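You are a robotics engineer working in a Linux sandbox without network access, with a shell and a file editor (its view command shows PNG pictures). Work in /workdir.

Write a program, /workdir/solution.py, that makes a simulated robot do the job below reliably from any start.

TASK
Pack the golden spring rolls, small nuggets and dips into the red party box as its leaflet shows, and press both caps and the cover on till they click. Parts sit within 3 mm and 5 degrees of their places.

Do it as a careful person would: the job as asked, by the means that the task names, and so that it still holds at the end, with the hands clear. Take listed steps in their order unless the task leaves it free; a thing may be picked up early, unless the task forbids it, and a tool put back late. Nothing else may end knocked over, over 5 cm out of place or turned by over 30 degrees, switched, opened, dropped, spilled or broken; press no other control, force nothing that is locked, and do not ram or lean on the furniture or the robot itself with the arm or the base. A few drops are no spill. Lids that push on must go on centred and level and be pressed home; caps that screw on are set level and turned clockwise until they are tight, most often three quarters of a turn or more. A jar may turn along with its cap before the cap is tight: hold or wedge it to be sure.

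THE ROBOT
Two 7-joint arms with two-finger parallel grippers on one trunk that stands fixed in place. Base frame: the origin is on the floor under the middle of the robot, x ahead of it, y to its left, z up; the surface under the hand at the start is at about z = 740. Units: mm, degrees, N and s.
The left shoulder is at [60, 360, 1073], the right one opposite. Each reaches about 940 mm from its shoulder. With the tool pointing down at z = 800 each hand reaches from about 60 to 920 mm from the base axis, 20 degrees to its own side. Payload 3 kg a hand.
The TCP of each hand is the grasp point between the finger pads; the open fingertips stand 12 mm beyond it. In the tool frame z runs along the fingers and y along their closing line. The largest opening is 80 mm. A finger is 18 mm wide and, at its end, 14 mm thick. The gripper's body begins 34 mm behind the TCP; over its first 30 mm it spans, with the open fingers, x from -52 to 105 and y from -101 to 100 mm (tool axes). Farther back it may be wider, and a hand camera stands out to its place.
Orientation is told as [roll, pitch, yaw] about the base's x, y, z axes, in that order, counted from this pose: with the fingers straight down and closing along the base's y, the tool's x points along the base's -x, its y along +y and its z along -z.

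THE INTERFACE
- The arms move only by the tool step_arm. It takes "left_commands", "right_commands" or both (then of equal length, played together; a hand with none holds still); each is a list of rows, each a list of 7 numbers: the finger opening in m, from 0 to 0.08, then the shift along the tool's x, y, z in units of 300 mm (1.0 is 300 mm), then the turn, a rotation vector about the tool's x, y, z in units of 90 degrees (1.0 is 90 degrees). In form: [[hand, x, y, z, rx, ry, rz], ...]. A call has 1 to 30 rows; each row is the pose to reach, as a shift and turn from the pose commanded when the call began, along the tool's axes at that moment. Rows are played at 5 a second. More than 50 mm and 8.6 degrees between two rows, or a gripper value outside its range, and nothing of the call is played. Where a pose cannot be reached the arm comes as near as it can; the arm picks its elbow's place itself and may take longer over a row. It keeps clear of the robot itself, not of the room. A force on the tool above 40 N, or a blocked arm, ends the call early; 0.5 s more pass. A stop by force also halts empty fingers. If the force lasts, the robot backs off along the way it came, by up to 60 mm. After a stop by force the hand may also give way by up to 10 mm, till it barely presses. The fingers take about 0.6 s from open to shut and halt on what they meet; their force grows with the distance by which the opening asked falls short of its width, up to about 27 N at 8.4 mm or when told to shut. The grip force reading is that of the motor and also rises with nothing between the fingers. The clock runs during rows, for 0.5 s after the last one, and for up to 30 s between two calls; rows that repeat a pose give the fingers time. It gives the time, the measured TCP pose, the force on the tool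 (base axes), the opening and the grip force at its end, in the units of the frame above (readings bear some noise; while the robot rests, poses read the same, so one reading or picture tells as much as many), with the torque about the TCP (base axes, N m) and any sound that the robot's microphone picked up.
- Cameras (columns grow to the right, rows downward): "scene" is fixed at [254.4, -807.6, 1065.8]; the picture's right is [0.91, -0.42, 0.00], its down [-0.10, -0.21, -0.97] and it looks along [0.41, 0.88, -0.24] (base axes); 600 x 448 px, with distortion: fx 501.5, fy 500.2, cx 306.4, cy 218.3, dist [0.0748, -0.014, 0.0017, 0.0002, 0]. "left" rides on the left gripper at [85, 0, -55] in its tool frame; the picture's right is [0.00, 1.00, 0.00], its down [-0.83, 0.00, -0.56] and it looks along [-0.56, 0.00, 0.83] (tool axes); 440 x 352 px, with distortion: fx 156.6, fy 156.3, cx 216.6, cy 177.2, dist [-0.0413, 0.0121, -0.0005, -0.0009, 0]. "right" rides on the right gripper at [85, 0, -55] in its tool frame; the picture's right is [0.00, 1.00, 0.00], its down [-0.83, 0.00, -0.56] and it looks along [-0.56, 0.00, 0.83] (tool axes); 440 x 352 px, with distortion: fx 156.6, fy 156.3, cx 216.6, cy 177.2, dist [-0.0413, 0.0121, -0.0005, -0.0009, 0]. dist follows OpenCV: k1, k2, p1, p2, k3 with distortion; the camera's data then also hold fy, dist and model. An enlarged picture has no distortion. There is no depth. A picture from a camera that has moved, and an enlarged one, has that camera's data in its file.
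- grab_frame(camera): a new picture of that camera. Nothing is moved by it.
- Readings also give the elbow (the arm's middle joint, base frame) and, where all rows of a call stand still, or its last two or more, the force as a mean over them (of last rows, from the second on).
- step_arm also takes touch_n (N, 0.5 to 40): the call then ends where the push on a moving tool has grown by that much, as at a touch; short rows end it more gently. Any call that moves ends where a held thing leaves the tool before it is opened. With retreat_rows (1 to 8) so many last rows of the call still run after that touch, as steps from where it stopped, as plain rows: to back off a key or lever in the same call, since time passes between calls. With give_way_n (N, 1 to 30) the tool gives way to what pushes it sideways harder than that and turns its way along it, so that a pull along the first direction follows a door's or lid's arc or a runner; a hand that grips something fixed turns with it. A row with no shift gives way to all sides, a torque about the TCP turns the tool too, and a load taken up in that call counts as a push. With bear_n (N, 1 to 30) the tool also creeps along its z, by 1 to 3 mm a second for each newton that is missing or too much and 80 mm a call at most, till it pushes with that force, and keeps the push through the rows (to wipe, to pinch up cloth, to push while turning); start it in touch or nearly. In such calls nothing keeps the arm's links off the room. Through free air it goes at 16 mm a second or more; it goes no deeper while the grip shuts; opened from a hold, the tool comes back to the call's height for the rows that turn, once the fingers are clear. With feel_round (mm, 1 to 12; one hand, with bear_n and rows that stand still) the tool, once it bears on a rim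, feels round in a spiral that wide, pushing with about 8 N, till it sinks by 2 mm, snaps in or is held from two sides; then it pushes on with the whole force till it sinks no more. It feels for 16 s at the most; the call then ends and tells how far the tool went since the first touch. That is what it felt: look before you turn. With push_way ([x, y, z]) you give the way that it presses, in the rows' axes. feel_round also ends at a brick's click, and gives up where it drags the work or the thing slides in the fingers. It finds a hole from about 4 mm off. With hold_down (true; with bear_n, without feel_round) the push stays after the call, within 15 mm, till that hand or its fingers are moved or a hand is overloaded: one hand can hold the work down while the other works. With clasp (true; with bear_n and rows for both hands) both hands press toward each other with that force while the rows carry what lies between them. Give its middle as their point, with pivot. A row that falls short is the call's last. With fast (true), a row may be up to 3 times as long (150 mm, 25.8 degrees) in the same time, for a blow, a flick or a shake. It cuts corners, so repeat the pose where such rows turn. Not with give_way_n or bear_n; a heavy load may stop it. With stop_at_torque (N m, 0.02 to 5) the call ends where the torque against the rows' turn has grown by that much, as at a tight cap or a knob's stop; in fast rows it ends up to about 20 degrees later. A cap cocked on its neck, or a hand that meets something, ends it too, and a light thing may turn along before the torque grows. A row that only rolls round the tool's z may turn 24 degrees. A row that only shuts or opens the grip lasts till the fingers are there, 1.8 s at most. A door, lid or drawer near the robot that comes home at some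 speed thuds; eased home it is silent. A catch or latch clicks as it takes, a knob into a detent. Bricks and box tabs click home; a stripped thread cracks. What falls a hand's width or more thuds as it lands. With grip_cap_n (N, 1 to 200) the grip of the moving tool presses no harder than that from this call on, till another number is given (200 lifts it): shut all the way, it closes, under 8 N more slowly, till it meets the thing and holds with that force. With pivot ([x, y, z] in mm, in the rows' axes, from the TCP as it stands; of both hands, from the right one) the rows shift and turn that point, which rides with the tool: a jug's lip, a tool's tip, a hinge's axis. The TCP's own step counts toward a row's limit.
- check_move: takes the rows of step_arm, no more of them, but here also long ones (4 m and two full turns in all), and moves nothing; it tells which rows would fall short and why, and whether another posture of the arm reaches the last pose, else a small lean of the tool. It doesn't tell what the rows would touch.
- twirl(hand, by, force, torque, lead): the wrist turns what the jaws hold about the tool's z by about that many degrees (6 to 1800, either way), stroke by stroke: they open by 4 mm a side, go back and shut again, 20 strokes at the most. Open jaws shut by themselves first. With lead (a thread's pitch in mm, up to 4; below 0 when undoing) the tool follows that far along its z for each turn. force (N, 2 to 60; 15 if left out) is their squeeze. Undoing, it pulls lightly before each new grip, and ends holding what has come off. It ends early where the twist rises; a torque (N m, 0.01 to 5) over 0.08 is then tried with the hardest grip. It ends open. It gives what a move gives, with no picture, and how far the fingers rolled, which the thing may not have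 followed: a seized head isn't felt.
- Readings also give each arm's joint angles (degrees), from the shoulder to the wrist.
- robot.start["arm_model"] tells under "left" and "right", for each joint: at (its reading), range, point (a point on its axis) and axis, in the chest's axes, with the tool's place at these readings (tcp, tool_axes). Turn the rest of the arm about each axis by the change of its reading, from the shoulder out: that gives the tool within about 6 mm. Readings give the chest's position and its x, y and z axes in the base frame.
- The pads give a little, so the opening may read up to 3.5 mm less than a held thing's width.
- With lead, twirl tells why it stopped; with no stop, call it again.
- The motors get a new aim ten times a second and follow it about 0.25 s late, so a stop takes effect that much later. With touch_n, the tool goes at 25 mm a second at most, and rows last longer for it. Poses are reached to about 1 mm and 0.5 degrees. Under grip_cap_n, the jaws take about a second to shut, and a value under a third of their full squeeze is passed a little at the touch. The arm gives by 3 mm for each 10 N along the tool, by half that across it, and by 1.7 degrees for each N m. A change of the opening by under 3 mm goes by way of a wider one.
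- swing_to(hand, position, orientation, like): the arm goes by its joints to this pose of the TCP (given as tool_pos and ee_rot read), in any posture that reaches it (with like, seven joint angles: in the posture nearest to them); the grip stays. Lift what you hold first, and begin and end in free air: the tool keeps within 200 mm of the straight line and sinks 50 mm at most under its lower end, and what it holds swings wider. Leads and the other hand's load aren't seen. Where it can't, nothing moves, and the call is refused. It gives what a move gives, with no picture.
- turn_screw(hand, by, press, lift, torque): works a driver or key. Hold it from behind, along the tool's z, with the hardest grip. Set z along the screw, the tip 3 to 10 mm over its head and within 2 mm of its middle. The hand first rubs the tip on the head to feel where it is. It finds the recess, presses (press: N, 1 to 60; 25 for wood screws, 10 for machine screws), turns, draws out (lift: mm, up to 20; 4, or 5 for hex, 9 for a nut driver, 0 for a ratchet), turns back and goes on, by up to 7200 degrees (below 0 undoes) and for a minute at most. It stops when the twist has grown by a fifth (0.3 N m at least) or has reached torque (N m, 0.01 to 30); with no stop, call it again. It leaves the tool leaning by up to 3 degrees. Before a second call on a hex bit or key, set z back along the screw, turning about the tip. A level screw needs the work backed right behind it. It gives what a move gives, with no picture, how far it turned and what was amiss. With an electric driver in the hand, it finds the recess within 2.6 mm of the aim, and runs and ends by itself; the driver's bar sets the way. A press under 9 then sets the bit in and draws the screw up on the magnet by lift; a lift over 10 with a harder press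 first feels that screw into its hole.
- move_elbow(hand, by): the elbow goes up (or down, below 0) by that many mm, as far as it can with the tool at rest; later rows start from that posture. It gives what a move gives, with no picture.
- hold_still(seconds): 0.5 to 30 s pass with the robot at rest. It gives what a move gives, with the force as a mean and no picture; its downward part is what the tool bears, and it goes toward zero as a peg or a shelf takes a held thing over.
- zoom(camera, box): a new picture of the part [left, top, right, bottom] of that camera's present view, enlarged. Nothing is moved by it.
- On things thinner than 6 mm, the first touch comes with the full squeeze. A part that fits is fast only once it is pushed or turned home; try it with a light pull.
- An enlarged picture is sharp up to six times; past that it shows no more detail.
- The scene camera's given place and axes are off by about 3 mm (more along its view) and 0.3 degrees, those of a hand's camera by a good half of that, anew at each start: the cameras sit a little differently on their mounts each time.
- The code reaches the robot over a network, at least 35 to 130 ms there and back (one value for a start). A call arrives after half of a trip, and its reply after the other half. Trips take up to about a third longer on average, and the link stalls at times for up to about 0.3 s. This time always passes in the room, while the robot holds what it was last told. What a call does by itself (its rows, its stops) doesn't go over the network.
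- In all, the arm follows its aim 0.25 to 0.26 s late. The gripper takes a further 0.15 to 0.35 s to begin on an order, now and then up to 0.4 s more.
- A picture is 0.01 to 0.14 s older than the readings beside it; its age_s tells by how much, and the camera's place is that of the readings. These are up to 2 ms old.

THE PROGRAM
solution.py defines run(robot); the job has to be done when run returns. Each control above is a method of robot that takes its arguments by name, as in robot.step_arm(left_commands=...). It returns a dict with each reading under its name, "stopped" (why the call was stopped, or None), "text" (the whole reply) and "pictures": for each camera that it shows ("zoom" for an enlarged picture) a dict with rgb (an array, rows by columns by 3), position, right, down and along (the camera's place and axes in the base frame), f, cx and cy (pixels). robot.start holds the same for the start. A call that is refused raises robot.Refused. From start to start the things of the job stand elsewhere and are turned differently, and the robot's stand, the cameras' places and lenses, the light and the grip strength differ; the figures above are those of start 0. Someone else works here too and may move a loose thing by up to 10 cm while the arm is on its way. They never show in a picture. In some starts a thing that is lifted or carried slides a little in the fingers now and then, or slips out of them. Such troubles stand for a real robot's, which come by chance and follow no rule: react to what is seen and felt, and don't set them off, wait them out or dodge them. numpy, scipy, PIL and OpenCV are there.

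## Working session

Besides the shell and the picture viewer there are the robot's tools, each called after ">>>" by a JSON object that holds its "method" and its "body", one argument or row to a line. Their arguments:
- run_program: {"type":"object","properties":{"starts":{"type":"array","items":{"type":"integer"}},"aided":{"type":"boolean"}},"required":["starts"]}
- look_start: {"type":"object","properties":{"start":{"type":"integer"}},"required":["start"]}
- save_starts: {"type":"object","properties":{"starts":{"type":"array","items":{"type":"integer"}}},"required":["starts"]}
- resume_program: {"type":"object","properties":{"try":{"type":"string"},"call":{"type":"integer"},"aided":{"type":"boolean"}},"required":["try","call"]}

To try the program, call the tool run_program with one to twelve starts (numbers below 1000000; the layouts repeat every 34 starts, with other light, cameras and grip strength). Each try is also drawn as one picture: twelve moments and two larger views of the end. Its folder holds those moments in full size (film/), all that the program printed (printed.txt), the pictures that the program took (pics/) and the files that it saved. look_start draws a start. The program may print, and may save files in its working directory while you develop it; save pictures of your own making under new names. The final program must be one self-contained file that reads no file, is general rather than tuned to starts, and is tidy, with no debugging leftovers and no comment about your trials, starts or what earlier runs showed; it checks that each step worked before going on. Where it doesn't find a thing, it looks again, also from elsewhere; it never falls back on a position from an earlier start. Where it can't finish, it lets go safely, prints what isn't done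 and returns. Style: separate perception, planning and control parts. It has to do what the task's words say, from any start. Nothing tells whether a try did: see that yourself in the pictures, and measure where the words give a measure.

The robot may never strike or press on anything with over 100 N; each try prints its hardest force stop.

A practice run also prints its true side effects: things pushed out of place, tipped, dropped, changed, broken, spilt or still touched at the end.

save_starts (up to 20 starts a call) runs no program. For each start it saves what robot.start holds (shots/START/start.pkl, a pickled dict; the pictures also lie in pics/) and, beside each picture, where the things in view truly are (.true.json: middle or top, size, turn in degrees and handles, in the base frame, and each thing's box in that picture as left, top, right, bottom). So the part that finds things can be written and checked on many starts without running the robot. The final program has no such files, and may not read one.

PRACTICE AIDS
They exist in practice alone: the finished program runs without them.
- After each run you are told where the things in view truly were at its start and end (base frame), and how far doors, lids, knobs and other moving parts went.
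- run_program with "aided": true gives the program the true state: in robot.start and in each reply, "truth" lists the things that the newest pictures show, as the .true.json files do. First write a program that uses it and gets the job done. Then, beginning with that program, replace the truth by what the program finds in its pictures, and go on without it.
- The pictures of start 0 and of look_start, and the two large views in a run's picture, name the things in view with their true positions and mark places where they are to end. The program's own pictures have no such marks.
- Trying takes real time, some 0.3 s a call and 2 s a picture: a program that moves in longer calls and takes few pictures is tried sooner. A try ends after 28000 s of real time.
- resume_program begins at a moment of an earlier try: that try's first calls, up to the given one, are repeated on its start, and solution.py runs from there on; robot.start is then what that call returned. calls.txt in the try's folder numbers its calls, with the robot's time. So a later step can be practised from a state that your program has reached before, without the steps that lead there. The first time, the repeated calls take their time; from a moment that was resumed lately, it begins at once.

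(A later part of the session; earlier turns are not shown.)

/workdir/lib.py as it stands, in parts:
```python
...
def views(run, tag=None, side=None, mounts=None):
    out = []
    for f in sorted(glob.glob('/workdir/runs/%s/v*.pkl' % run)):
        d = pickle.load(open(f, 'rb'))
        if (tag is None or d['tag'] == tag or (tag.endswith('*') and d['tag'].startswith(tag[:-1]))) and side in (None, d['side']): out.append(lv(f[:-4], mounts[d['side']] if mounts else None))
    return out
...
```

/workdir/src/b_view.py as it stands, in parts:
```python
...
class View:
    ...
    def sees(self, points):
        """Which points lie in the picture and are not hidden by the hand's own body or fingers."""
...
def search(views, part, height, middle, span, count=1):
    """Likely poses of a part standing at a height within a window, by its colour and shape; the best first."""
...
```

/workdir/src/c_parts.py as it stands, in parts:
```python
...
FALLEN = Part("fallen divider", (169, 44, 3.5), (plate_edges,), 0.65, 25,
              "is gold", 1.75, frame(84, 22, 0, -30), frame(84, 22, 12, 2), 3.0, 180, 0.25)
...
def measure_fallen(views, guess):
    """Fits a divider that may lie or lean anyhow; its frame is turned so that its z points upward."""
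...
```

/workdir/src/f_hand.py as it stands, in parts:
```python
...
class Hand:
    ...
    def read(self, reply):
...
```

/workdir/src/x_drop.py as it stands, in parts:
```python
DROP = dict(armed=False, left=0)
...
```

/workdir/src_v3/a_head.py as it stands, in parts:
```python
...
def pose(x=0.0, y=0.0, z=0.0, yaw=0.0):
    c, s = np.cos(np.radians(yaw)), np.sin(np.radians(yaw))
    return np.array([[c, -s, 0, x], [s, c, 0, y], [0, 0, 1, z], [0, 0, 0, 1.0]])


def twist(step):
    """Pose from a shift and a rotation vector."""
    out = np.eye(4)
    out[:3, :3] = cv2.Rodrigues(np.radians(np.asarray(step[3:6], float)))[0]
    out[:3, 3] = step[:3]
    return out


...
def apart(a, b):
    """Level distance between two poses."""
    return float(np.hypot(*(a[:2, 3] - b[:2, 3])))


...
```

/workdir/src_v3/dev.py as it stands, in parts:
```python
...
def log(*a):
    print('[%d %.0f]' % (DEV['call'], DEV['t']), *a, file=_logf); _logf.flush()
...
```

>>> {"method": "run_program", "body": {
  "starts": [35,38,41,44,49,50,52],
  "aided": true
}}

```text
start 35: the program ran to its end; ended at 616 s after 296 calls; force stops 0; side effects: none; picture: runs/030_start35/film.png
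truly, at the start (base frame, mm): party box middle [608.0, 131.0, 766.0], turned -89.0 degrees; gold divider middle [618.0, 343.0, 768.0], turned -90.0 degrees; gold divider middle [618.0, 313.0, 768.0], turned -90.0 degrees; roll rack middle [775.0, 178.0, 749.0], turned -1.0 degrees; golden spring roll middle [577.0, -112.0, 755.0], turned 2.0 degrees; golden spring roll middle [580.0, -160.0, 755.0], turned -3.0 degrees; golden spring roll middle [576.0, -208.0, 755.0], turned 1.0 degrees; golden spring roll middle [578.0, -256.0, 755.0], turned -4.0 degrees; small nugget middle [675.0, -122.0, 754.0], turned 7.0 degrees; small nugget middle [674.0, -186.0, 754.0], turned -11.0 degrees; small nugget middle [673.0, -250.0, 754.0], turned 3.0 degrees; small nugget middle [743.0, -123.0, 754.0], turned -7.0 degrees; small nugget middle [742.0, -187.0, 754.0], turned 11.0 degrees; small nugget middle [741.0, -251.0, 754.0], turned -4.0 degrees; chili dip cup middle [764.0, 44.0, 756.0], turned -89.0 degrees; mustard dip cup middle [755.0, -29.0, 756.0], turned -90.0 degrees
truly, at the end (base frame, mm): party box middle [622.0, 73.0, 766.0], turned -81.0 degrees; gold divider middle [606.0, 172.0, 746.0], turned -79.0 degrees; gold divider middle [635.0, -8.0, 766.0], turned -81.0 degrees; roll rack middle [775.0, 178.0, 749.0], turned -1.0 degrees; golden spring roll middle [574.0, -132.0, 755.0], turned 4.0 degrees; golden spring roll middle [578.0, -179.0, 755.0], turned 0.0 degrees; golden spring roll middle [577.0, -227.0, 755.0], turned 4.0 degrees; golden spring roll middle [582.0, -276.0, 755.0], turned -1.0 degrees; small nugget middle [672.0, -136.0, 754.0], turned 10.0 degrees; small nugget middle [674.0, -201.0, 754.0], turned -8.0 degrees; small nugget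 middle [676.0, -265.0, 754.0], turned 6.0 degrees; small nugget middle [740.0, -135.0, 754.0], turned -4.0 degrees; small nugget middle [742.0, -199.0, 754.0], turned 14.0 degrees; small nugget middle [745.0, -262.0, 754.0], turned -1.0 degrees; chili dip cup middle [764.0, 44.0, 756.0], turned -89.0 degrees; mustard dip cup middle [763.0, -46.0, 756.0], turned -72.0 degrees
packed 82
a divider could not be set in its place

start 38: the program ran to its end; ended at 140 s after 75 calls; force stops 0; side effects: none; picture: runs/030_start38/film.png
truly, at the start (base frame, mm): party box middle [618.0, 98.0, 766.0], turned -89.0 degrees; gold divider middle [710.0, 341.0, 768.0], turned -91.0 degrees; gold divider middle [709.0, 311.0, 768.0], turned -91.0 degrees; roll rack middle [780.0, 190.0, 749.0], turned 0.0 degrees; golden spring roll middle [567.0, -122.0, 755.0], turned 3.0 degrees; golden spring roll middle [571.0, -170.0, 755.0], turned -2.0 degrees; golden spring roll middle [568.0, -218.0, 755.0], turned 2.0 degrees; golden spring roll middle [571.0, -266.0, 755.0], turned -3.0 degrees; small nugget middle [665.0, -130.0, 754.0], turned 8.0 degrees; small nugget middle [666.0, -194.0, 754.0], turned -10.0 degrees; small nugget middle [666.0, -258.0, 754.0], turned 4.0 degrees; small nugget middle [733.0, -130.0, 754.0], turned -6.0 degrees; small nugget middle [734.0, -194.0, 754.0], turned 12.0 degrees; small nugget middle [734.0, -258.0, 754.0], turned -3.0 degrees; chili dip cup middle [801.0, 58.0, 756.0], turned -75.0 degrees; mustard dip cup middle [766.0, -32.0, 756.0], turned -92.0 degrees
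truly, at the end (base frame, mm): party box middle [618.0, 98.0, 766.0], turned -89.0 degrees; gold divider middle [710.0, 341.0, 768.0], turned -91.0 degrees; gold divider middle [718.0, 311.0, 768.0], turned -91.0 degrees; roll rack middle [780.0, 190.0, 749.0], turned 0.0 degrees; golden spring roll middle [567.0, -122.0, 755.0], turned 3.0 degrees; golden spring roll middle [571.0, -170.0, 755.0], turned -2.0 degrees; golden spring roll middle [568.0, -218.0, 755.0], turned 2.0 degrees; golden spring roll middle [571.0, -266.0, 755.0], turned -3.0 degrees; small nugget middle [665.0, -130.0, 754.0], turned 8.0 degrees; small nugget middle [666.0, -194.0, 754.0], turned -10.0 degrees; small nugget middle [666.0, -258.0, 754.0], turned 4.0 degrees; small nugget middle [733.0, -130.0, 754.0], turned -6.0 degrees; small nugget middle [734.0, -194.0, 754.0], turned 12.0 degrees; small nugget middle [734.0, -258.0, 754.0], turned -3.0 degrees; chili dip cup middle [801.0, 58.0, 756.0], turned -75.0 degrees; mustard dip cup middle [766.0, -32.0, 756.0], turned -92.0 degrees
a divider has fallen where it cannot be grasped

start 41: the program ran to its end; ended at 537 s after 242 calls; force stops 0; side effects: none; picture: runs/030_start41/film.png
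truly, at the start (base frame, mm): party box middle [568.0, 115.0, 766.0], turned -74.0 degrees; gold divider middle [618.0, 343.0, 768.0], turned -90.0 degrees; gold divider middle [618.0, 313.0, 768.0], turned -90.0 degrees; roll rack middle [770.0, 185.0, 749.0], turned -2.0 degrees; golden spring roll middle [597.0, -132.0, 755.0], turned 7.0 degrees; golden spring roll middle [603.0, -180.0, 755.0], turned 2.0 degrees; golden spring roll middle [603.0, -228.0, 755.0], turned 6.0 degrees; golden spring roll middle [609.0, -276.0, 755.0], turned 1.0 degrees; small nugget middle [695.0, -134.0, 754.0], turned 12.0 degrees; small nugget middle [699.0, -198.0, 754.0], turned -6.0 degrees; small nugget middle [703.0, -262.0, 754.0], turned 8.0 degrees; small nugget middle [763.0, -129.0, 754.0], turned -2.0 degrees; small nugget middle [767.0, -193.0, 754.0], turned 16.0 degrees; small nugget middle [771.0, -257.0, 754.0], turned 1.0 degrees; chili dip cup middle [750.0, 53.0, 756.0], turned -79.0 degrees; mustard dip cup middle [742.0, -35.0, 756.0], turned -91.0 degrees
truly, at the end (base frame, mm): party box middle [567.0, 115.0, 766.0], turned -75.0 degrees; gold divider middle [559.0, 146.0, 766.0], turned -75.0 degrees; gold divider middle [589.0, 36.0, 766.0], turned -74.0 degrees; roll rack middle [770.0, 185.0, 749.0], turned -2.0 degrees; golden spring roll middle [597.0, -132.0, 755.0], turned 7.0 degrees; golden spring roll middle [603.0, -180.0, 755.0], turned 2.0 degrees; golden spring roll middle [603.0, -228.0, 755.0], turned 6.0 degrees; golden spring roll middle [609.0, -276.0, 755.0], turned 1.0 degrees; small nugget middle [695.0, -134.0, 754.0], turned 12.0 degrees; small nugget middle [699.0, -198.0, 754.0], turned -6.0 degrees; small nugget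 middle [703.0, -262.0, 754.0], turned 8.0 degrees; small nugget middle [763.0, -129.0, 754.0], turned -2.0 degrees; small nugget middle [767.0, -193.0, 754.0], turned 16.0 degrees; small nugget middle [771.0, -257.0, 754.0], turned 1.0 degrees; chili dip cup middle [750.0, 53.0, 756.0], turned -79.0 degrees; mustard dip cup middle [742.0, -35.0, 756.0], turned -91.0 degrees
packed 82
packed -32

start 44: the program ran to its end; ended at 1333 s after 711 calls; force stops 0; side effects: none; picture: runs/030_start44/film.png
truly, at the start (base frame, mm): party box middle [555.0, 116.0, 766.0], turned -84.0 degrees; gold divider middle [602.0, 337.0, 768.0], turned -91.0 degrees; gold divider middle [602.0, 307.0, 768.0], turned -91.0 degrees; roll rack middle [771.0, 222.0, 749.0], turned -5.0 degrees; golden spring roll middle [554.0, -125.0, 755.0], turned 2.0 degrees; golden spring roll middle [556.0, -173.0, 755.0], turned -3.0 degrees; golden spring roll middle [552.0, -221.0, 755.0], turned 1.0 degrees; golden spring roll middle [553.0, -269.0, 755.0], turned -4.0 degrees; small nugget middle [651.0, -135.0, 754.0], turned 7.0 degrees; small nugget middle [650.0, -199.0, 754.0], turned -11.0 degrees; small nugget middle [649.0, -263.0, 754.0], turned 3.0 degrees; small nugget middle [719.0, -137.0, 754.0], turned -7.0 degrees; small nugget middle [718.0, -201.0, 754.0], turned 11.0 degrees; small nugget middle [717.0, -265.0, 754.0], turned -4.0 degrees; chili dip cup middle [789.0, 67.0, 756.0], turned -98.0 degrees; mustard dip cup middle [712.0, 10.0, 756.0], turned -107.0 degrees
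truly, at the end (base frame, mm): party box middle [459.0, 118.0, 766.0], turned -71.0 degrees; gold divider middle [465.0, 97.0, 753.0], turned -72.0 degrees; gold divider middle [487.0, 41.0, 766.0], turned -70.0 degrees; roll rack middle [771.0, 222.0, 749.0], turned -5.0 degrees; golden spring roll middle [554.0, -125.0, 755.0], turned 2.0 degrees; golden spring roll middle [556.0, -173.0, 755.0], turned -3.0 degrees; golden spring roll middle [552.0, -221.0, 755.0], turned 1.0 degrees; golden spring roll middle [553.0, -269.0, 755.0], turned -4.0 degrees; small nugget middle [651.0, -135.0, 754.0], turned 7.0 degrees; small nugget middle [650.0, -199.0, 754.0], turned -11.0 degrees; small nugget middle [649.0, -263.0, 754.0], turned 3.0 degrees; small nugget middle [719.0, -137.0, 754.0], turned -7.0 degrees; small nugget middle [718.0, -201.0, 754.0], turned 11.0 degrees; small nugget middle [717.0, -265.0, 754.0], turned -4.0 degrees; chili dip cup middle [789.0, 67.0, 756.0], turned -98.0 degrees; mustard dip cup middle [712.0, 10.0, 756.0], turned -107.0 degrees
packed 82
a divider could not be set in its place

start 49: the program ran to its end; ended at 251 s after 139 calls; force stops 0; side effects: none; picture: runs/030_start49/film.png
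truly, at the start (base frame, mm): party box middle [570.0, 22.0, 766.0], turned -90.0 degrees; gold divider middle [695.0, 235.0, 768.0], turned -89.0 degrees; gold divider middle [695.0, 205.0, 768.0], turned -89.0 degrees; roll rack middle [780.0, 90.0, 749.0], turned 0.0 degrees; golden spring roll middle [586.0, -233.0, 755.0], turned 5.0 degrees; golden spring roll middle [591.0, -281.0, 755.0], turned 0.0 degrees; golden spring roll middle [589.0, -329.0, 755.0], turned 4.0 degrees; golden spring roll middle [594.0, -377.0, 755.0], turned -1.0 degrees; small nugget middle [684.0, -237.0, 754.0], turned 10.0 degrees; small nugget middle [687.0, -301.0, 754.0], turned -8.0 degrees; small nugget middle [689.0, -365.0, 754.0], turned 6.0 degrees; small nugget middle [752.0, -235.0, 754.0], turned -4.0 degrees; small nugget middle [754.0, -299.0, 754.0], turned 14.0 degrees; small nugget middle [757.0, -363.0, 754.0], turned -1.0 degrees; chili dip cup middle [740.0, -40.0, 756.0], turned -94.0 degrees; mustard dip cup middle [789.0, -129.0, 756.0], turned -94.0 degrees
truly, at the end (base frame, mm): party box middle [570.0, 22.0, 766.0], turned -90.0 degrees; gold divider middle [691.0, 210.0, 763.0], turned -90.0 degrees; gold divider middle [570.0, -60.0, 766.0], turned -90.0 degrees; roll rack middle [780.0, 90.0, 749.0], turned 0.0 degrees; golden spring roll middle [586.0, -233.0, 755.0], turned 5.0 degrees; golden spring roll middle [591.0, -281.0, 755.0], turned 0.0 degrees; golden spring roll middle [589.0, -329.0, 755.0], turned 4.0 degrees; golden spring roll middle [594.0, -377.0, 755.0], turned -1.0 degrees; small nugget middle [684.0, -237.0, 754.0], turned 10.0 degrees; small nugget middle [687.0, -301.0, 754.0], turned -8.0 degrees; small nugget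 middle [689.0, -365.0, 754.0], turned 6.0 degrees; small nugget middle [752.0, -235.0, 754.0], turned -4.0 degrees; small nugget middle [754.0, -299.0, 754.0], turned 14.0 degrees; small nugget middle [757.0, -363.0, 754.0], turned -1.0 degrees; chili dip cup middle [740.0, -40.0, 756.0], turned -94.0 degrees; mustard dip cup middle [789.0, -129.0, 756.0], turned -94.0 degrees
packed 82
a divider has fallen where it cannot be grasped

start 50: the program ran to its end; ended at 1375 s after 747 calls; force stops 0; side effects: none; picture: runs/030_start50/film.png
truly, at the start (base frame, mm): party box middle [573.0, 96.0, 766.0], turned -86.0 degrees; gold divider middle [597.0, 335.0, 768.0], turned -89.0 degrees; gold divider middle [597.0, 305.0, 768.0], turned -89.0 degrees; roll rack middle [771.0, 215.0, 749.0], turned 10.0 degrees; golden spring roll middle [573.0, -145.0, 755.0], turned 7.0 degrees; golden spring roll middle [579.0, -192.0, 755.0], turned 2.0 degrees; golden spring roll middle [579.0, -240.0, 755.0], turned 6.0 degrees; golden spring roll middle [586.0, -288.0, 755.0], turned 1.0 degrees; small nugget middle [671.0, -146.0, 754.0], turned 12.0 degrees; small nugget middle [676.0, -210.0, 754.0], turned -6.0 degrees; small nugget middle [680.0, -274.0, 754.0], turned 8.0 degrees; small nugget middle [739.0, -141.0, 754.0], turned -2.0 degrees; small nugget middle [743.0, -205.0, 754.0], turned 16.0 degrees; small nugget middle [748.0, -269.0, 754.0], turned 1.0 degrees; chili dip cup middle [786.0, 44.0, 756.0], turned -116.0 degrees; mustard dip cup middle [778.0, -34.0, 756.0], turned -97.0 degrees
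truly, at the end (base frame, mm): party box middle [504.0, 83.0, 766.0], turned -101.0 degrees; gold divider middle [597.0, 335.0, 768.0], turned -89.0 degrees; gold divider middle [510.0, 5.0, 793.0], turned -98.0 degrees; roll rack middle [771.0, 215.0, 749.0], turned 10.0 degrees; golden spring roll middle [573.0, -145.0, 755.0], turned 7.0 degrees; golden spring roll middle [579.0, -192.0, 755.0], turned 2.0 degrees; golden spring roll middle [579.0, -240.0, 755.0], turned 6.0 degrees; golden spring roll middle [586.0, -288.0, 755.0], turned 1.0 degrees; small nugget middle [671.0, -146.0, 754.0], turned 12.0 degrees; small nugget middle [676.0, -210.0, 754.0], turned -6.0 degrees; small nugget middle [680.0, -274.0, 754.0], turned 8.0 degrees; small nugget middle [739.0, -141.0, 754.0], turned -2.0 degrees; small nugget middle [743.0, -205.0, 754.0], turned 16.0 degrees; small nugget middle [748.0, -269.0, 754.0], turned 1.0 degrees; chili dip cup middle [786.0, 44.0, 756.0], turned -116.0 degrees; mustard dip cup middle [778.0, -34.0, 756.0], turned -97.0 degrees
a divider could not be set in its place

start 52: the program ran to its end; ended at 1202 s after 614 calls; force stops 0; side effects: none; picture: runs/030_start52/film.png
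truly, at the start (base frame, mm): party box middle [560.0, 87.0, 766.0], turned -88.0 degrees; gold divider middle [718.0, 351.0, 768.0], turned -88.0 degrees; gold divider middle [718.0, 321.0, 768.0], turned -88.0 degrees; roll rack middle [749.0, 187.0, 749.0], turned -14.0 degrees; golden spring roll middle [558.0, -140.0, 755.0], turned -8.0 degrees; golden spring roll middle [551.0, -188.0, 755.0], turned -13.0 degrees; golden spring roll middle [539.0, -234.0, 755.0], turned -9.0 degrees; golden spring roll middle [533.0, -282.0, 755.0], turned -14.0 degrees; small nugget middle [652.0, -167.0, 754.0], turned -3.0 degrees; small nugget middle [640.0, -230.0, 754.0], turned -21.0 degrees; small nugget middle [627.0, -292.0, 754.0], turned -7.0 degrees; small nugget middle [719.0, -180.0, 754.0], turned -17.0 degrees; small nugget middle [707.0, -243.0, 754.0], turned 1.0 degrees; small nugget middle [694.0, -306.0, 754.0], turned -14.0 degrees; chili dip cup middle [761.0, 42.0, 756.0], turned -103.0 degrees; mustard dip cup middle [785.0, -35.0, 756.0], turned -86.0 degrees
truly, at the end (base frame, mm): party box middle [510.0, 74.0, 766.0], turned -99.0 degrees; gold divider middle [515.0, 106.0, 766.0], turned -99.0 degrees; gold divider middle [498.0, -8.0, 766.0], turned -99.0 degrees; roll rack middle [751.0, 186.0, 749.0], turned -13.0 degrees; golden spring roll middle [558.0, -140.0, 755.0], turned -8.0 degrees; golden spring roll middle [551.0, -188.0, 755.0], turned -13.0 degrees; golden spring roll middle [539.0, -234.0, 755.0], turned -9.0 degrees; golden spring roll middle [533.0, -282.0, 755.0], turned -14.0 degrees; small nugget middle [652.0, -167.0, 754.0], turned -3.0 degrees; small nugget middle [640.0, -230.0, 754.0], turned -21.0 degrees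; small nugget middle [627.0, -292.0, 754.0], turned -7.0 degrees; small nugget middle [719.0, -180.0, 754.0], turned -17.0 degrees; small nugget middle [707.0, -243.0, 754.0], turned 1.0 degrees; small nugget middle [694.0, -306.0, 754.0], turned -14.0 degrees; chili dip cup middle [761.0, 42.0, 756.0], turned -103.0 degrees; mustard dip cup middle [785.0, -35.0, 756.0], turned -86.0 degrees
packed 82
packed -32
```

```bash
cd /workdir && cat > dl.sh <<'E'
#!/bin/bash
sed -n '/TEST DROP/,$p' runs/$1/log.txt | grep -E "TEST|fallen|truth|RESCUE|handed|gap|CAUGHT|FAILED|CHECK|held|40 N|reach|descend|SURVEY|==|follow|  box" | awk '/  fallen /{ if ($0 !~ /\] (0\.[6-9][0-9]|1\.00) \[/) next; c++; if(c>1) next} !/  fallen /{c=0} {print}' | sed 's/  */ /g' | cut -c1-${3:-150} | head -${2:-40}
E
for s in 50; do echo "#### $s"; ./dl.sh 030_start$s 62 125; done
```

```text
#### 50
[62 118] TEST DROP row 6 of 12
[62 118] PUT FAILED False [580.4 15.1 859.2 3.8]
[64 120] box v022 [-0. -0.2 0. -0. ] 0.99 0.99 [0.7 0.5 0.3] T[ 0.6 -0.3 0. 0.3] t0
[65 120] CHECK v023 [3. 6.1 0. 5.6] 0.24 0 T[ 0.8 82.3 -13. 58.3] t90
[67 124] box v024 [0.4 0.2 0. 0. ] 0.98 0.98 [0.8 0.5 0.3] T[ 0.3 -0.5 0. 0.3] t0
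[68 124] CHECK v025 [2.2 6.3 0. 5.8] 0.19 0 T[ 0.6 82.7 -13. 58.3] t90
[70 130] box v026 [-0.1 -0.1 0. 0. ] 0.99 0.99 [0.8 0.5 0.4] T[ 0.4 -0.4 0. 0.3] t0
[71 130] CHECK v027 [-2.8 6.5 0. -5.5] 0.24 0 T[ 0.7 82.5 -13. 58.3] t90
[81 150] fallen 0.81 [573.7 96.7 751.3 4.8] [ -0.2 1.3 100. ] 0.96 [1.2 0.5 1.1 2.6 1.4 0.6] False
[81 150] truth [([597.0, 335.0, 768.0], -89.0, 0), ([574.0, 97.0, 753.0], -28.0, 90)]
[81 150] RESCUE left fallen divider [512. 91.4 761.4 4.8]
[91 176] descend [-0.5 0.2 -0.1 0.3 -0.1 0. ] [-0.4 -0.3 -0.4]
[92 178] gap 43.7 [0.5 1.1 0.1]
[100 201] gap 3.5 [ 0. -0.4 0.4]
[100 201] handed right [ 0.3 -0.2 -0.2 -0.1 -0.1 0. ] [ 0. -0.4 0.4] [ 0.1 -0.5 0.8]
[107 219] box v032 [-4.1 -1. 0. -0.3] 0.98 0.98 [0.8 0.7 0.5] T[-0.6 -0.1 0. -0.5] t0
[107 219] held T[ 0.9 -0.2 0.5 0.4] t179
[110 227] descend [-0.1 -0.1 -7.1 -0.1 -0.4 -0.1] [0. 0.3 0.7]
[110 227] CAUGHT (0, 0) 7.100000000000023
[115 236] descend [-0.5 -0.1 -7. -0.1 -0.5 -0.1] [-0.2 0.2 0.6]
[115 236] CAUGHT (1.8, 0) 7.0
[118 243] descend [-1. 1.8 -7. -0.1 -0.1 -0. ] [-0.2 -0.5 -0.2]
[118 243] CAUGHT (-1.8, 0) 7.0
[123 252] descend [-0.5 -0.7 -7. -0.1 -0.1 -0. ] [-0.9 -0.3 0.2]
[123 252] CAUGHT (0, 1.8) 7.0
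[128 262] descend [-0.3 0.2 -6.9 -0.3 -0.4 -0. ] [0.2 0.5 0.5]
[135 275] box v033 [-0.6 -2.7 0. -0.9] 0.94 0.94 [0.7 0.5 0.3] T[-0.1 0.6 0. 0.4] t0
[136 275] CHECK v034 [ 5.3 -13.1 0. -7.2] 0.94 1 T[ 6.8 -2.2 24. 0.4] t162
[146 295] truth [([597.0, 335.0, 768.0], -89.0, 0), ([580.0, 17.0, 790.0], -87.0, 162)]
[154 316] descend [-0. -0.2 -0.5 -0.1 0.1 -0.2] [ 0.1 -0.2 0.4]
[155 318] gap 3.7 [-0.9 -0.8 0.1]
[159 322] box v041 [0.5 0.5 0. 0. ] 0.99 0.99 [0.9 0.6 0.5] T[-0.6 0.1 0. 0.4] t0
[159 322] held T[-4. -0.1 13.7 0.4] t162
[163 330] descend [ 0.2 0.1 -11.1 0.1 -0.2 -0. ] [-0.5 0.1 0.2]
[163 330] CAUGHT (0, 0) 11.059209297837697
[168 339] descend [ -1.1 -0.3 -10.5 -0.1 0.1 -0. ] [ 1.1 -0.1 0.5]
[168 339] CAUGHT (1.8, 0) 10.459209297837674
[174 349] descend [ 1. 0.7 -10.7 -0.2 -0.2 -0.1] [ 0.4 0.2 -0.2]
[174 349] CAUGHT (-1.8, 0) 10.65920929783772
[178 357] descend [ -0.9 1.2 -10.8 0.2 -0.2 -0.1] [ 0.3 -0.4 0.6]
[178 357] CAUGHT (0, 1.8) 10.759209297837629
[182 365] descend [ -0. 0.6 -10.8 -0. -0.2 -0.1] [-0.3 0. 0.5]
[182 365] CAUGHT (0, -1.8) 10.759209297837629
[184 370] descend [ 0.4 -0.1 -11.9 -0. -0.1 -0.2] [-0.2 1. 0.8]
[184 370] CAUGHT (3.6, 0) 11.859209297837651
[190 380] descend [ -0.9 -0.6 -10.6 -0.4 0.1 -0.3] [-0.3 -0.1 0.4]
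[190 380] CAUGHT (-3.6, 0) 10.559209297837697
[196 390] descend [ -0.2 -0.6 -11.5 -0. 0.1 0.1] [ 0.5 -0.2 -0.1]
[196 390] CAUGHT (0, 3.6) 11.459209297837674
[202 400] descend [ 0. 0.8 -11.2 0.4 -0.1 -0. ] [0. 0.4 0.7]
[202 400] CAUGHT (0, -3.6) 11.15920929783772
[202 400] PUT FAILED True [573.7 15.7 796.7 2.6]
[209 410] descend [-0.8 -0.8 -3.2 -0.1 -0.2 0.2] [-0.7 0.1 -0.8]
[224 437] truth [([597.0, 335.0, 768.0], -89.0, 0), ([581.0, 16.0, 792.0], -87.0, 161)]
[235 461] descend [-0.1 -0.2 -0.2 0.2 0. 0.1] [ 0.1 -0.9 -1.1]
[236 463] gap 3.7 [-0.7 0.1 -0.8]
[240 468] box v048 [ 3.1 -9.1 0. -1.8] 1.00 1.00 [0.9 0.6 0.4] T[-0.1 0. 0. 0.2] t0
[240 468] held T[-3.1 0.2 -3.6 -0.3] t158
[245 476] descend [ 0.6 -0.1 -32.7 0.1 -0. -0.1] [0.9 0.3 0.1]
[245 476] CAUGHT (0, 0) 32.65626264745413
[248 481] descend [ -0.5 0.3 -31.6 0.1 -0.2 -0.2] [-0.7 0.4 -0.4]
[248 481] CAUGHT (1.8, 0) 31.556262647454105
```

```bash
cd /workdir && for s in 35 44 52 38 49 41; do echo "#### $s"; ./dl.sh 030_start$s 400 125 | grep -vE "  ?box v|descend|CAUGHT \((-|1|3|0, [-13])| gap 3\.|handed" | awk '/CHECK/ && $0 !~ /\] (0\.[5-9][0-9]|1\.00) /{next} {print}' | head -22; done
```

```text
#### 35
[67 119] TEST DROP row 5 of 11
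[67 119] PUT FAILED False [608.9 47.8 860.8 1.3]
[78 134] fallen 0.77 [625.8 82.4 771.3 11.6] [30. -2.4 95.4] 0.95 [1. 0.4 1. 3.2 1.3 0.5] False
[78 134] truth [([618.0, 343.0, 768.0], -90.0, 0), ([625.0, 82.0, 772.0], 1.0, 87)]
[78 134] RESCUE left fallen divider [ 680.7 94.4 799.4 -168.4]
[87 165] gap 43.2 [ 0.4 0.1 -0.8]
[102 202] held T[-0.3 0. -0.2 -0.1] t1
[115 225] CHECK v030 [0.7 0.2 0. 0.2] 1.00 1 T[ 0.5 -0. 0. 0.6] t0
[115 225] == divider (-32, 0, 4, 90, 0.0)
[135 258] TEST DROP row 2 of 9
[135 258] PUT FAILED False [608.4 199.6 860.7 1.4]
[143 268] fallen 0.80 [611.2 249.6 769.4 8.2] [28.9 5.1 95.6] 0.88 [0.9 0.4 1. 3.1 1.1 0.6] False
[143 268] truth [([611.0, 249.0, 771.0], 3.0, 89), ([610.0, 49.0, 766.0], -88.0, 0)]
[143 268] RESCUE left fallen divider [ 667.3 256.3 796.9 -171.8]
[151 295] PICK FAILED [ 1.3 1.1 -8.1 0. 0.3 -0.1] [-0.7 -0.1 0.1]
[162 312] fallen 0.78 [611.5 249.5 769.9 7.6] [29.2 0.1 95.6] 0.91 [0.9 0.4 1. 3.4 1. 0.5] False
[162 312] truth [([611.0, 249.0, 771.0], 3.0, 89), ([610.0, 49.0, 766.0], -88.0, 0)]
[162 312] RESCUE left fallen divider [ 657.9 255.7 794.7 -172.4]
[170 338] gap 46.8 [-0.2 0.3 -0.2]
[184 368] fallen 0.80 [608.2 166.4 745.6 10.3] [ -0.4 2.6 100. ] 1.00 [1. 0.5 1.1 2.7 1.4 0.6] False
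[184 368] truth [([607.0, 166.0, 746.0], -79.0, 90), ([636.0, -15.0, 766.0], -81.0, 0)]
[184 368] RESCUE left fallen divider [547.3 155.1 755.9 10.3]
#### 44
[63 112] TEST DROP row 5 of 12
[63 112] PUT FAILED False [568.4 68.8 859.6 5.7]
[71 122] fallen 0.79 [563.2 136.8 769.7 5.6] [29.5 0.9 95.5] 0.97 [1. 0.4 1. 2.5 1. 0.6] False
[71 122] truth [([602.0, 337.0, 768.0], -91.0, 0), ([563.0, 136.0, 771.0], 5.0, 90)]
[71 122] RESCUE left fallen divider [ 619.2 142. 797.6 -174.4]
[78 148] gap 43.4 [-0.4 0.6 0.2]
[95 186] held T[-0.1 -0.4 -0.6 0.4] t0
[107 209] CHECK v027 [ 1.2 -0.2 0. 0.1] 0.95 1 T[ 0.6 -0.8 0. 0.5] t0
[107 209] == divider (-32, 0, 4, 90, 0.0)
[127 242] TEST DROP row 1 of 10
[127 242] PUT FAILED False [577. 242.2 861. 2.6]
[135 253] fallen 0.91 [595.6 327.3 759.1 -36.3] [ 0.4 -1.1 100. ] 0.93 [1. 0.5 1.2 3. 1.2 0.6] False
[135 253] truth [([595.0, 327.0, 760.0], -80.0, 90), ([565.0, 34.0, 766.0], -83.0, 0)]
[135 253] RESCUE left fallen divider [545.7 364.2 768.8 -36.3]
[141 276] gap 43.0 [0.1 0.5 0.2]
[155 315] held T[ 1.1 -0.1 -0.1 -0.3] t179
[158 322] CAUGHT (0, 0) 9.0
[187 381] PUT FAILED True [502. 138.4 794.1 6.9]
[203 408] fallen 0.46 [562.1 33.6 765.8 18.1] [ -0.5 -100. 2.5] 0.88 [1.7 1.1 0.8 1.2 0.8 1.3] True
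[203 408] truth [([554.0, 149.0, 791.0], -84.0, 162), ([561.0, 34.0, 766.0], -83.0, 0)]
[216 442] held T[1.9 0.1 9.9 0.5] t162
[222 452] CAUGHT (0, 0) 14.540876769502802
#### 52
[64 123] TEST DROP row 4 of 14
[64 123] PUT FAILED False [624.2 130.9 858.6 1.5]
[72 134] fallen 0.79 [691.8 193.7 773.4 -4.9] [-35.1 -5.6 93.5] 0.99 [1.1 0.5 1. 2.1 0.8 0.5] False
[72 134] truth [([718.0, 351.0, 768.0], -88.0, 0), ([692.0, 193.0, 776.0], -178.0, 87)]
[72 134] RESCUE left fallen divider [637.6 200.1 804.5 -4.9]
[77 153] gap 43.2 [ 0.7 1. -0.3]
[91 197] held T[ 1.8 0.1 -0.5 0.2] t180
[96 206] CAUGHT (0, 0) 8.700000000000045
[128 271] PUT FAILED True [513.2 -1.1 793.9 1.7]
[146 296] truth [([718.0, 351.0, 768.0], -88.0, 0), ([565.0, 6.0, 790.0], -88.0, 162)]
[160 322] held T[-3.8 0.1 11.3 0.1] t162
[164 330] CAUGHT (0, 0) 12.15527458733743
[198 394] PUT FAILED True [557.5 0.4 798. 1.1]
[220 432] truth [([718.0, 351.0, 768.0], -88.0, 0), ([564.0, 5.0, 792.0], -88.0, 161)]
[236 464] held T[-4.4 0.2 11. 0.4] t161
[239 471] CAUGHT (0, 0) 15.524993791945803
[276 538] PUT FAILED True [545.5 -3.5 797.8 -0.5]
[298 576] truth [([718.0, 351.0, 768.0], -88.0, 0), ([553.0, 7.0, 792.0], -88.0, 161)]
[312 607] held T[-3.2 0.2 13.1 -0.2] t161
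[317 617] CAUGHT (0, 0) 13.206121298258381
[350 680] PUT FAILED True [534. -5.6 796.7 -3. ]
[370 715] truth [([718.0, 351.0, 768.0], -88.0, 0), ([537.0, 9.0, 791.0], -86.0, 162)]
#### 38
[65 117] TEST DROP row 0 of 12
[65 117] PUT FAILED False [685.9 239.4 859.8 -0.7]
[73 128] fallen 0.46 [713.3 325.8 775.9 -1.5] [-0.7 60.1 80. ] 0.68 [2.1 0.4 1.2 2.9 1.5 0.6] False
[73 128] truth [([710.0, 341.0, 768.0], -91.0, 0), ([718.0, 311.0, 768.0], -91.0, 0)]
#### 49
[73 138] TEST DROP row 0 of 13
[73 138] PUT FAILED False [666.8 169.3 860.1 0.9]
[81 149] fallen 0.40 [706.6 219. 778.6 0.5] [-0.9 46.8 88.4] 0.62 [1.8 0.5 1.3 3.2 1.4 0.7] False
[81 149] truth [([706.0, 234.0, 768.0], -89.0, 0), ([695.0, 205.0, 768.0], -89.0, 0)]
[100 183] held T[-0.7 0.2 0. 0.1] t0
[112 201] CHECK v031 [ 0.4 0.1 0. -0.1] 1.00 1 T[-0.3 -0.1 0. -0.2] t0
[112 201] == divider (-32, 0, 4, 90, 0.0)
[129 229] TEST DROP row 1 of 10
[129 229] PUT FAILED False [636.9 145.6 860. 0.4]
[137 240] fallen 0.59 [691.9 208.9 761. 1.1] [ -0.7 -70. 71.4] 0.90 [1.1 1.1 0.8 1.3 0.8 1.2] False
[137 240] truth [([691.0, 210.0, 763.0], -90.0, 44), ([570.0, -60.0, 766.0], -90.0, 0)]
#### 41
[62 120] TEST DROP row 3 of 12
[62 120] PUT FAILED False [601.2 139.7 860.7 9.4]
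[70 131] fallen 0.81 [575. 207.6 772.7 14.5] [34.5 5.1 93.7] 0.94 [1. 0.5 1.1 2.6 1. 0.6] False
[70 131] truth [([618.0, 343.0, 768.0], -90.0, 0), ([575.0, 207.0, 775.0], 16.0, 91)]
[70 131] RESCUE left fallen divider [ 628.3 219.9 803.4 -165.5]
[75 151] PICK FAILED [ 1.5 -0.6 -3.1 -0.3 0. -0.1] [0.1 0.3 0.4]
[86 169] fallen 0.79 [575.1 207.2 773.7 14.3] [34. 3.1 94. ] 0.88 [1. 0.4 1. 3.5 1. 0.5] False
[86 169] truth [([618.0, 343.0, 768.0], -90.0, 0), ([575.0, 207.0, 775.0], 16.0, 91)]
[86 169] RESCUE left fallen divider [ 619.4 217.6 800.8 -165.7]
[92 195] gap 43.5 [ 0.4 0.7 -0.3]
[93 197] ! ['stopped in row 3 (left hand): the held thing left the tool; the commanded pose is now the measured one']
[103 214] fallen 0.79 [572.2 208.3 773.3 14.6] [33.7 2.9 94.1] 0.90 [1. 0.4 1. 3.4 1. 0.5] False
[103 214] truth [([618.0, 343.0, 768.0], -90.0, 0), ([572.0, 207.0, 774.0], 16.0, 90)]
[103 214] RESCUE left fallen divider [ 616.5 219. 800.3 -165.4]
[108 240] gap 43.0 [-0.3 -0.1 -0.3]
[123 279] held T[-1.2 -0. 0.6 -0.4] t0
[137 303] CHECK v036 [0.4 0.4 0. 0.3] 1.00 1 T[-0.3 0.2 0. 0.8] t0
[137 303] == divider (-32, 0, 4, 90, 0.0)
[160 342] TEST DROP row 5 of 10
[160 342] PUT FAILED False [560. 146.6 860.3 15.3]
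[171 358] fallen 0.78 [562.6 157.6 769.5 27.1] [26.8 -3. 96.3] 0.91 [1. 0.4 1.1 3.6 1.2 0.5] False
[171 358] truth [([562.0, 157.0, 771.0], 15.0, 87), ([589.0, 36.0, 766.0], -74.0, 0)]
```

```bash
cd /workdir && python3 - <<'E'
import re,glob,numpy as np,collections
R=collections.defaultdict(list)
for f in sorted(glob.glob('runs/01[3-9]*/log.txt')+glob.glob('runs/028*/log.txt')):
    part=None; box=None
    for l in open(f):
        m=re.search(r'== (\w+)',l)
        if m: part=m[1]
        m=re.search(r'  box v.*T\[(.*?)\]',l)
        if m: box=[float(x) for x in m[1].split()]
        m=re.search(r'held T\[(.*?)\] t(\d+)',l)
        if m:
            v=[float(x) for x in m[1].split()]+[int(m[2])]
            if np.hypot(*v[:2])<20: R[part].append(v+[box[1] if box else 0])
            if np.hypot(*v[:2])<20 and (np.hypot(*v[:2])>2.2 or abs(v[2])>2.5 or v[4]>2 or abs(v[3])>3): print(f[5:17],part,v)
for p,v in R.items():
    v=np.array(v); print(p,len(v),'mean',v.mean(0).round(2),'sd',v.std(0).round(2),'max',abs(v).max(0))
E
```

```text
013_start37/ divider [0.3, -0.1, 6.5, -0.2, 0]
013_start37/ roll [1.2, -0.2, 4.2, 0.2, 0]
013_start37/ nugget [0.7, 0.1, -0.7, 4.4, 0]
014_start42/ divider [0.8, 0.1, 5.8, 0.2, 0]
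014_start43/ nugget [0.2, 0.4, -1.1, 5.7, 0]
014_start43/ nugget [0.7, -0.1, 0.2, 6.1, 0]
014_start44/ roll [-0.3, -0.3, -1.1, 0.4, 4]
014_start44/ roll [-1.0, 0.0, -1.6, 0.3, 5]
014_start47/ roll [0.2, 0.1, -0.8, 0.4, 3]
014_start47/ roll [0.9, 0.5, -1.3, 0.2, 4]
014_start47/ nugget [1.7, -0.2, -0.5, 4.7, 0]
014_start50/ divider [-0.4, -0.3, 5.8, 0.3, 0]
014_start50/ roll [0.4, 0.7, -1.1, 0.5, 3]
014_start50/ nugget [0.2, 0.6, 0.0, 5.2, 0]
017_start69/ divider [0.3, -0.0, -5.7, 0.3, 0]
017_start69/ roll [0.5, 0.1, -0.7, -0.1, 3]
017_start69/ roll [0.3, 0.3, 3.8, 1.3, 0]
017_start69/ nugget [0.4, -0.1, -0.6, 6.0, 0]
017_start70/ roll [-0.2, -0.5, -0.5, -0.2, 3]
017_start70/ roll [-0.6, -0.2, -0.8, 0.3, 4]
017_start85/ roll [0.8, -0.2, 4.4, 1.1, 0]
028_start102 nugget [-0.6, 0.0, -0.1, -5.3, 0]
028_start102 nugget [-0.4, -0.5, -1.3, 3.7, 0]
028_start105 divider [0.9, 0.3, 6.4, 0.0, 0]
028_start105 nugget [-0.4, 0.3, 0.2, 4.6, 0]
028_start105 nugget [-0.9, 0.2, 0.5, -4.1, 0]
028_start108 divider [0.3, 0.2, -4.3, 0.4, 0]
028_start112 roll [1.7, -0.3, 4.2, 0.6, 0]
028_start114 roll [0.8, 0.1, -0.9, 0.2, 3]
divider 59 mean [-0.26 -0.07  0.46  0.05  0.02  0.07] sd [0.62 0.3  1.92 0.32 0.13 0.36] max [1.7 0.6 6.5 0.8 1.  0.8]
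rack 29 mean [-0.01  0.07  0.12  0.02  0.14  0.15] sd [0.58 0.33 0.43 0.34 0.34 0.35] max [1.6 0.6 1.2 0.7 1.  0.8]
roll 113 mean [-0.06  0.04 -0.04  0.13  0.46  0.  ] sd [0.58 0.32 0.93 0.35 1.   0.48] max [1.7 0.7 4.4 1.3 5.  1.3]
nugget 174 mean [ 0.38 -0.03  0.03  0.59  0.09 -0.17] sd [0.57 0.32 0.45 1.34 0.28 0.49] max [1.8 0.7 1.5 6.1 1.  1.5]
mustard 29 mean [ 0.   -0.02 -0.11  0.    0.03  0.46] sd [0.55 0.29 0.35 0.   0.18 0.32] max [1.3 0.6 0.9 0.  1.  1.2]
chili 29 mean [-0.13 -0.03 -0.14  0.    0.   -0.17] sd [0.5  0.32 0.3  0.   0.   0.4 ] max [1.5 0.6 0.6 0.  0.  1. ]
```

```bash
cd /workdir && python3 - <<'E'
import re,glob,numpy as np
Z=[]
for f in sorted(glob.glob('runs/01[3-9]*/log.txt')+glob.glob('runs/028*/log.txt')):
    part=None;L=open(f).read().split('\n')
    for i,l in enumerate(L):
        m=re.search(r'== (\w+)',l)
        if m: part=m[1]
        m=re.search(r'over z (\S+) (\S+)',l)
        if m:
            Z.append((part,float(m[1])))
            if (part=='divider' and abs(float(m[1])-746)>2.5) or (part=='roll' and abs(float(m[1])-744)>2.5): print(f[5:17],part,l[-22:],'|',re.sub(' +',' ',L[i+1])[10:130])
for p in sorted({p for p,_ in Z}):
    z=np.array([v for q,v in Z if q==p]); print(p,len(z),np.percentile(z,[0,5,50,95,100]).round(1))
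E
```

```text
013_start37/ divider 2]   over z 740.6 0.45 | ver v029 [557.6 333. 740. -4.3] 0.94 T[0.4 0.1 6. 0.3] t0 alone 0.92 [0.9 0.1 0. 0. ]
013_start37/ roll 3]   over z 736.8 0.28 | over v049 [ 542.6 -266.2 740. -8.2] 0.62 T[1.3 0.4 3.5 1.2] t0 alone 0.87 [-1.7 -0.1 0. -0.2]
014_start42/ divider 6]   over z 741.9 0.43 | er v021 [640.1 307.5 740. -0.3] 0.97 T[-0.1 -0.5 6. 0.3] t0 alone 0.94 [-0.1 -0. 0. 0. ]
014_start42/ divider 1]   over z 749.5 0.55 | ver v026 [640.5 337.4 746. -0.3] 0.94 T[-0.5 -0.4 0. 0.3] t0 alone 1.00 [ 0.1 0.1 0. -0. ]
014_start50/ divider 5]   over z 741.7 0.45 | er v021 [597.8 305.1 740. 0.6] 0.93 T[-0.8 -0.1 6. 0.4] t0 alone 0.86 [ 0.1 0. 0. -0. ]
015_start42/ divider 7]   over z 742.7 0.45 | er v021 [640. 307.5 744. -0.2] 0.94 T[-0. -0.5 2. 0.2] t0 alone 0.92 [ 0. -0.1 0. -0. ]
015_start42/ divider 3]   over z 748.9 0.57 | ver v026 [640. 337.5 746. -0.2] 0.92 T[ 0. -0.5 0. 0.2] t0 alone 0.96 [ 0.5 0.1 0. -0. ]
017_start42/ divider 7]   over z 742.6 0.42 | ver v021 [639.9 307.3 744. -0.3] 0.95 T[ 0.1 -0.3 2. 0.3] t0 alone 0.91 [-0. -0.1 0. -0. ]
017_start69/ roll 8]   over z 736.6 0.30 | over v055 [ 577.3 -255.7 740. -5. ] 0.57 T[ 0.8 -0.2 3.5 1. ] t0 alone 0.88 [-2.2 -0. 0. -0.1]
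017_start75/ divider 2]   over z 742.6 0.42 | ver v026 [618.4 313.8 744. -0.1] 0.93 T[-0.4 -0.8 2. 0.1] t0 alone 0.91 [ 0.8 0. 0. -0. ]
017_start85/ roll 7]   over z 736.1 0.30 | over v059 [ 531.4 -283. 740. -3.6] 0.65 T[0.6 0.1 3.5 0.6] t0 alone 0.84 [-1.3 0.2 0. -0.1]
028_start105 divider 0]   over z 741.2 0.42 | ver v021 [555. 303.4 740. -4.4] 0.96 T[ 1.1 -0.3 6. 0.4] t0 alone 0.91 [-0. -0.1 0. -0. ]
028_start112 roll 0]   over z 736.5 0.29 | over v056 [ 552.6 -268.8 740. -5.2] 0.61 T[ 0.4 -0.1 3.5 1.2] t0 alone 0.81 [-1.7 -0.2 0. -0.2]
cap 104 [738.1 738.4 739.7 743.1 743.6]
chili 35 [739.  739.1 739.9 743.3 743.5]
cover 32 [738.1 738.5 740.3 740.6 741.3]
divider 61 [740.6 741.9 745.  746.1 749.5]
mustard 35 [739.3 739.5 739.9 743.7 744.2]
nugget 174 [742.  742.4 743.  743.5 743.7]
rack 32 [739.6 739.8 740.2 740.7 740.9]
roll 116 [736.1 743.4 744.  744.5 745.1]
```

```bash
cd /workdir && sed -n '/^\[162 /,$p' runs/030_start35/log.txt | grep -E "RESCUE|descend|gap|!|truth" | sed 's/  */ /g' | cut -c1-130 | head -24
cat > t24.py <<'E'
from lib import *
import time
def starts(vs,mid):
    S=[s.pose for v in vs for s in search([v],FALLEN,765,mid,np.array([170,170]),2)]
    return S
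for run in sorted(glob.glob('runs/030*')):
    V=views(os.path.basename(run),'fallen'); n=0
    for i in range(0,len(V),3):
        vs=V[i:i+3]; mid=np.mean([v.eye[:2] for v in vs],0)
        T=[t for t in vs[-1].d['truth'] if 'divider' in t['name'] and 'stand' not in t['name'] and 150<t['tilt']<170]
        if not T or n>1: continue
        n+=1; c=np.array(T[0]['centre']); print(run[-7:],c,mid,[int(v.sees(c[None].astype(float))[0]) for v in vs])
        for s in starts(vs,mid):
            if apart(s,pose(*c))>60: continue
            out=[]
            for g in (s,s@twist([0,0,10,90,0,0])):
                f=measure_fallen(vs,g); out.append('%s %.2f'%((f.pose[:3,3]-c).round(0),f.support))
            print('   ',(s[:3,3]-c).round(),*out)
E
python3 t24.py
```

```text
[162 312] truth [([611.0, 249.0, 771.0], 3.0, 89), ([610.0, 49.0, 766.0], -88.0, 0)]
[162 312] RESCUE left fallen divider [ 657.9 255.7 794.7 -172.4]
[169 332] descend [ 0.1 -0.4 0.6 0.1 0. -0.2] [-0.1 0.6 -0.4]
[170 338] gap 46.8 [-0.2 0.3 -0.2]
[184 368] truth [([607.0, 166.0, 746.0], -79.0, 90), ([636.0, -15.0, 766.0], -81.0, 0)]
[184 368] RESCUE left fallen divider [547.3 155.1 755.9 10.3]
[188 384] ! ['stopped in row 17 (left hand): TOUCH now']
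[188 384] descend [ 0.3 -0.4 -13.9 -0.1 0.1 0. ] [ 0.1 -0.5 0. ]
[198 397] truth [([607.0, 167.0, 746.0], -80.0, 90), ([635.0, -13.0, 766.0], -81.0, 0)]
[198 397] RESCUE left fallen divider [ 668.4 178.4 756.2 -169.6]
[204 418] ! ['stopped in row 14 (left hand): TOUCH now']
[204 418] descend [ -0.3 0.3 -20. 0.2 0.2 0.1] [-0.1 0.5 0.2]
[215 436] truth [([607.0, 168.0, 746.0], -79.0, 90), ([635.0, -13.0, 766.0], -81.0, 0)]
[215 436] RESCUE left fallen divider [ 658.7 177.1 755.8 -169.5]
[223 459] ! ['stopped in row 15 (left hand): TOUCH now']
[223 459] descend [ 0.9 -0.4 -18.8 0. 0.1 -0. ] [ 1.3 -0.1 -0.2]
[234 477] truth [([607.0, 170.0, 746.0], -79.0, 90), ([636.0, -11.0, 766.0], -81.0, 0)]
[234 477] RESCUE left fallen divider [556.3 159.7 756.3 10.6]
[241 497] ! ['stopped in row 16 (left hand): TOUCH now']
[241 497] descend [ -1. 0.2 -13.8 -0.2 -0.1 0.1] [0.5 0.4 0.2]
[251 510] truth [([607.0, 171.0, 746.0], -79.0, 90), ([635.0, -10.0, 766.0], -81.0, 0)]
[251 510] RESCUE left fallen divider [ 667.9 181.6 756.1 -169.5]
[255 530] ! ['stopped in row 14 (left hand): TOUCH now']
[255 530] descend [ -1. -1.2 -20.3 -0.3 0. -0.1] [ 0.1 -0.1 -0.1]
start44 [554. 149. 791.] [509.24 142.4 ] [1, 1, 1]
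    [ 20. -14. -26.] [-5. -1.  1.] 0.45 [-4. -3.  6.] 0.49
    [ 23.  19. -26.] [-3.  1. -3.] 0.40 [-5. -0.  1.] 0.42
start44 [555. 149. 791.] [558.83 149.02] [1, 1, 1]
    [  5. -13. -26.] [-0.  3. -2.] 0.43 [-0. -1.  6.] 0.52
    [  8.  17. -26.] [-3.  0.  1.] 0.40 [-3.  0.  2.] 0.42
start50 [580.  17. 790.] [580.11  19.12] [1, 1, 1]
    [  8.  -8. -25.] [-2.  2. -2.] 0.40 [-3. -1.  4.] 0.40
    [  8.  13. -25.] [-2.  2. -2.] 0.41 [-3.  0.  1.] 0.40
start50 [581.  16. 792.] [592.95  16.88] [1, 1, 1]
    [  4. -10. -27.] [-3. -0.  3.] 0.40 [ 0. -1. -1.] 0.91
    [  4.  17. -27.] [ -6.   6. -12.] 0.52 [-4.  2. -2.] 0.38
start52 [565.   6. 790.] [520.15   1.71] [1, 1, 1]
    [ 20. -15. -25.] [-4.  1. -0.] 0.40 [ 1. -1. -0.] 0.93
    [ 26.  18. -25.] [ 0.  4. -5.] 0.38 [1. 1. 1.] 0.41
start52 [564.   5. 792.] [576.19   3.35] [1, 1, 1]
    [  5. -15. -27.] [-1.  3. -3.] 0.40 [-2.  1.  1.] 0.39
    [  5.  21. -27.] [ 0.  5. -6.] 0.42 [-1.  2.  0.] 0.42
```

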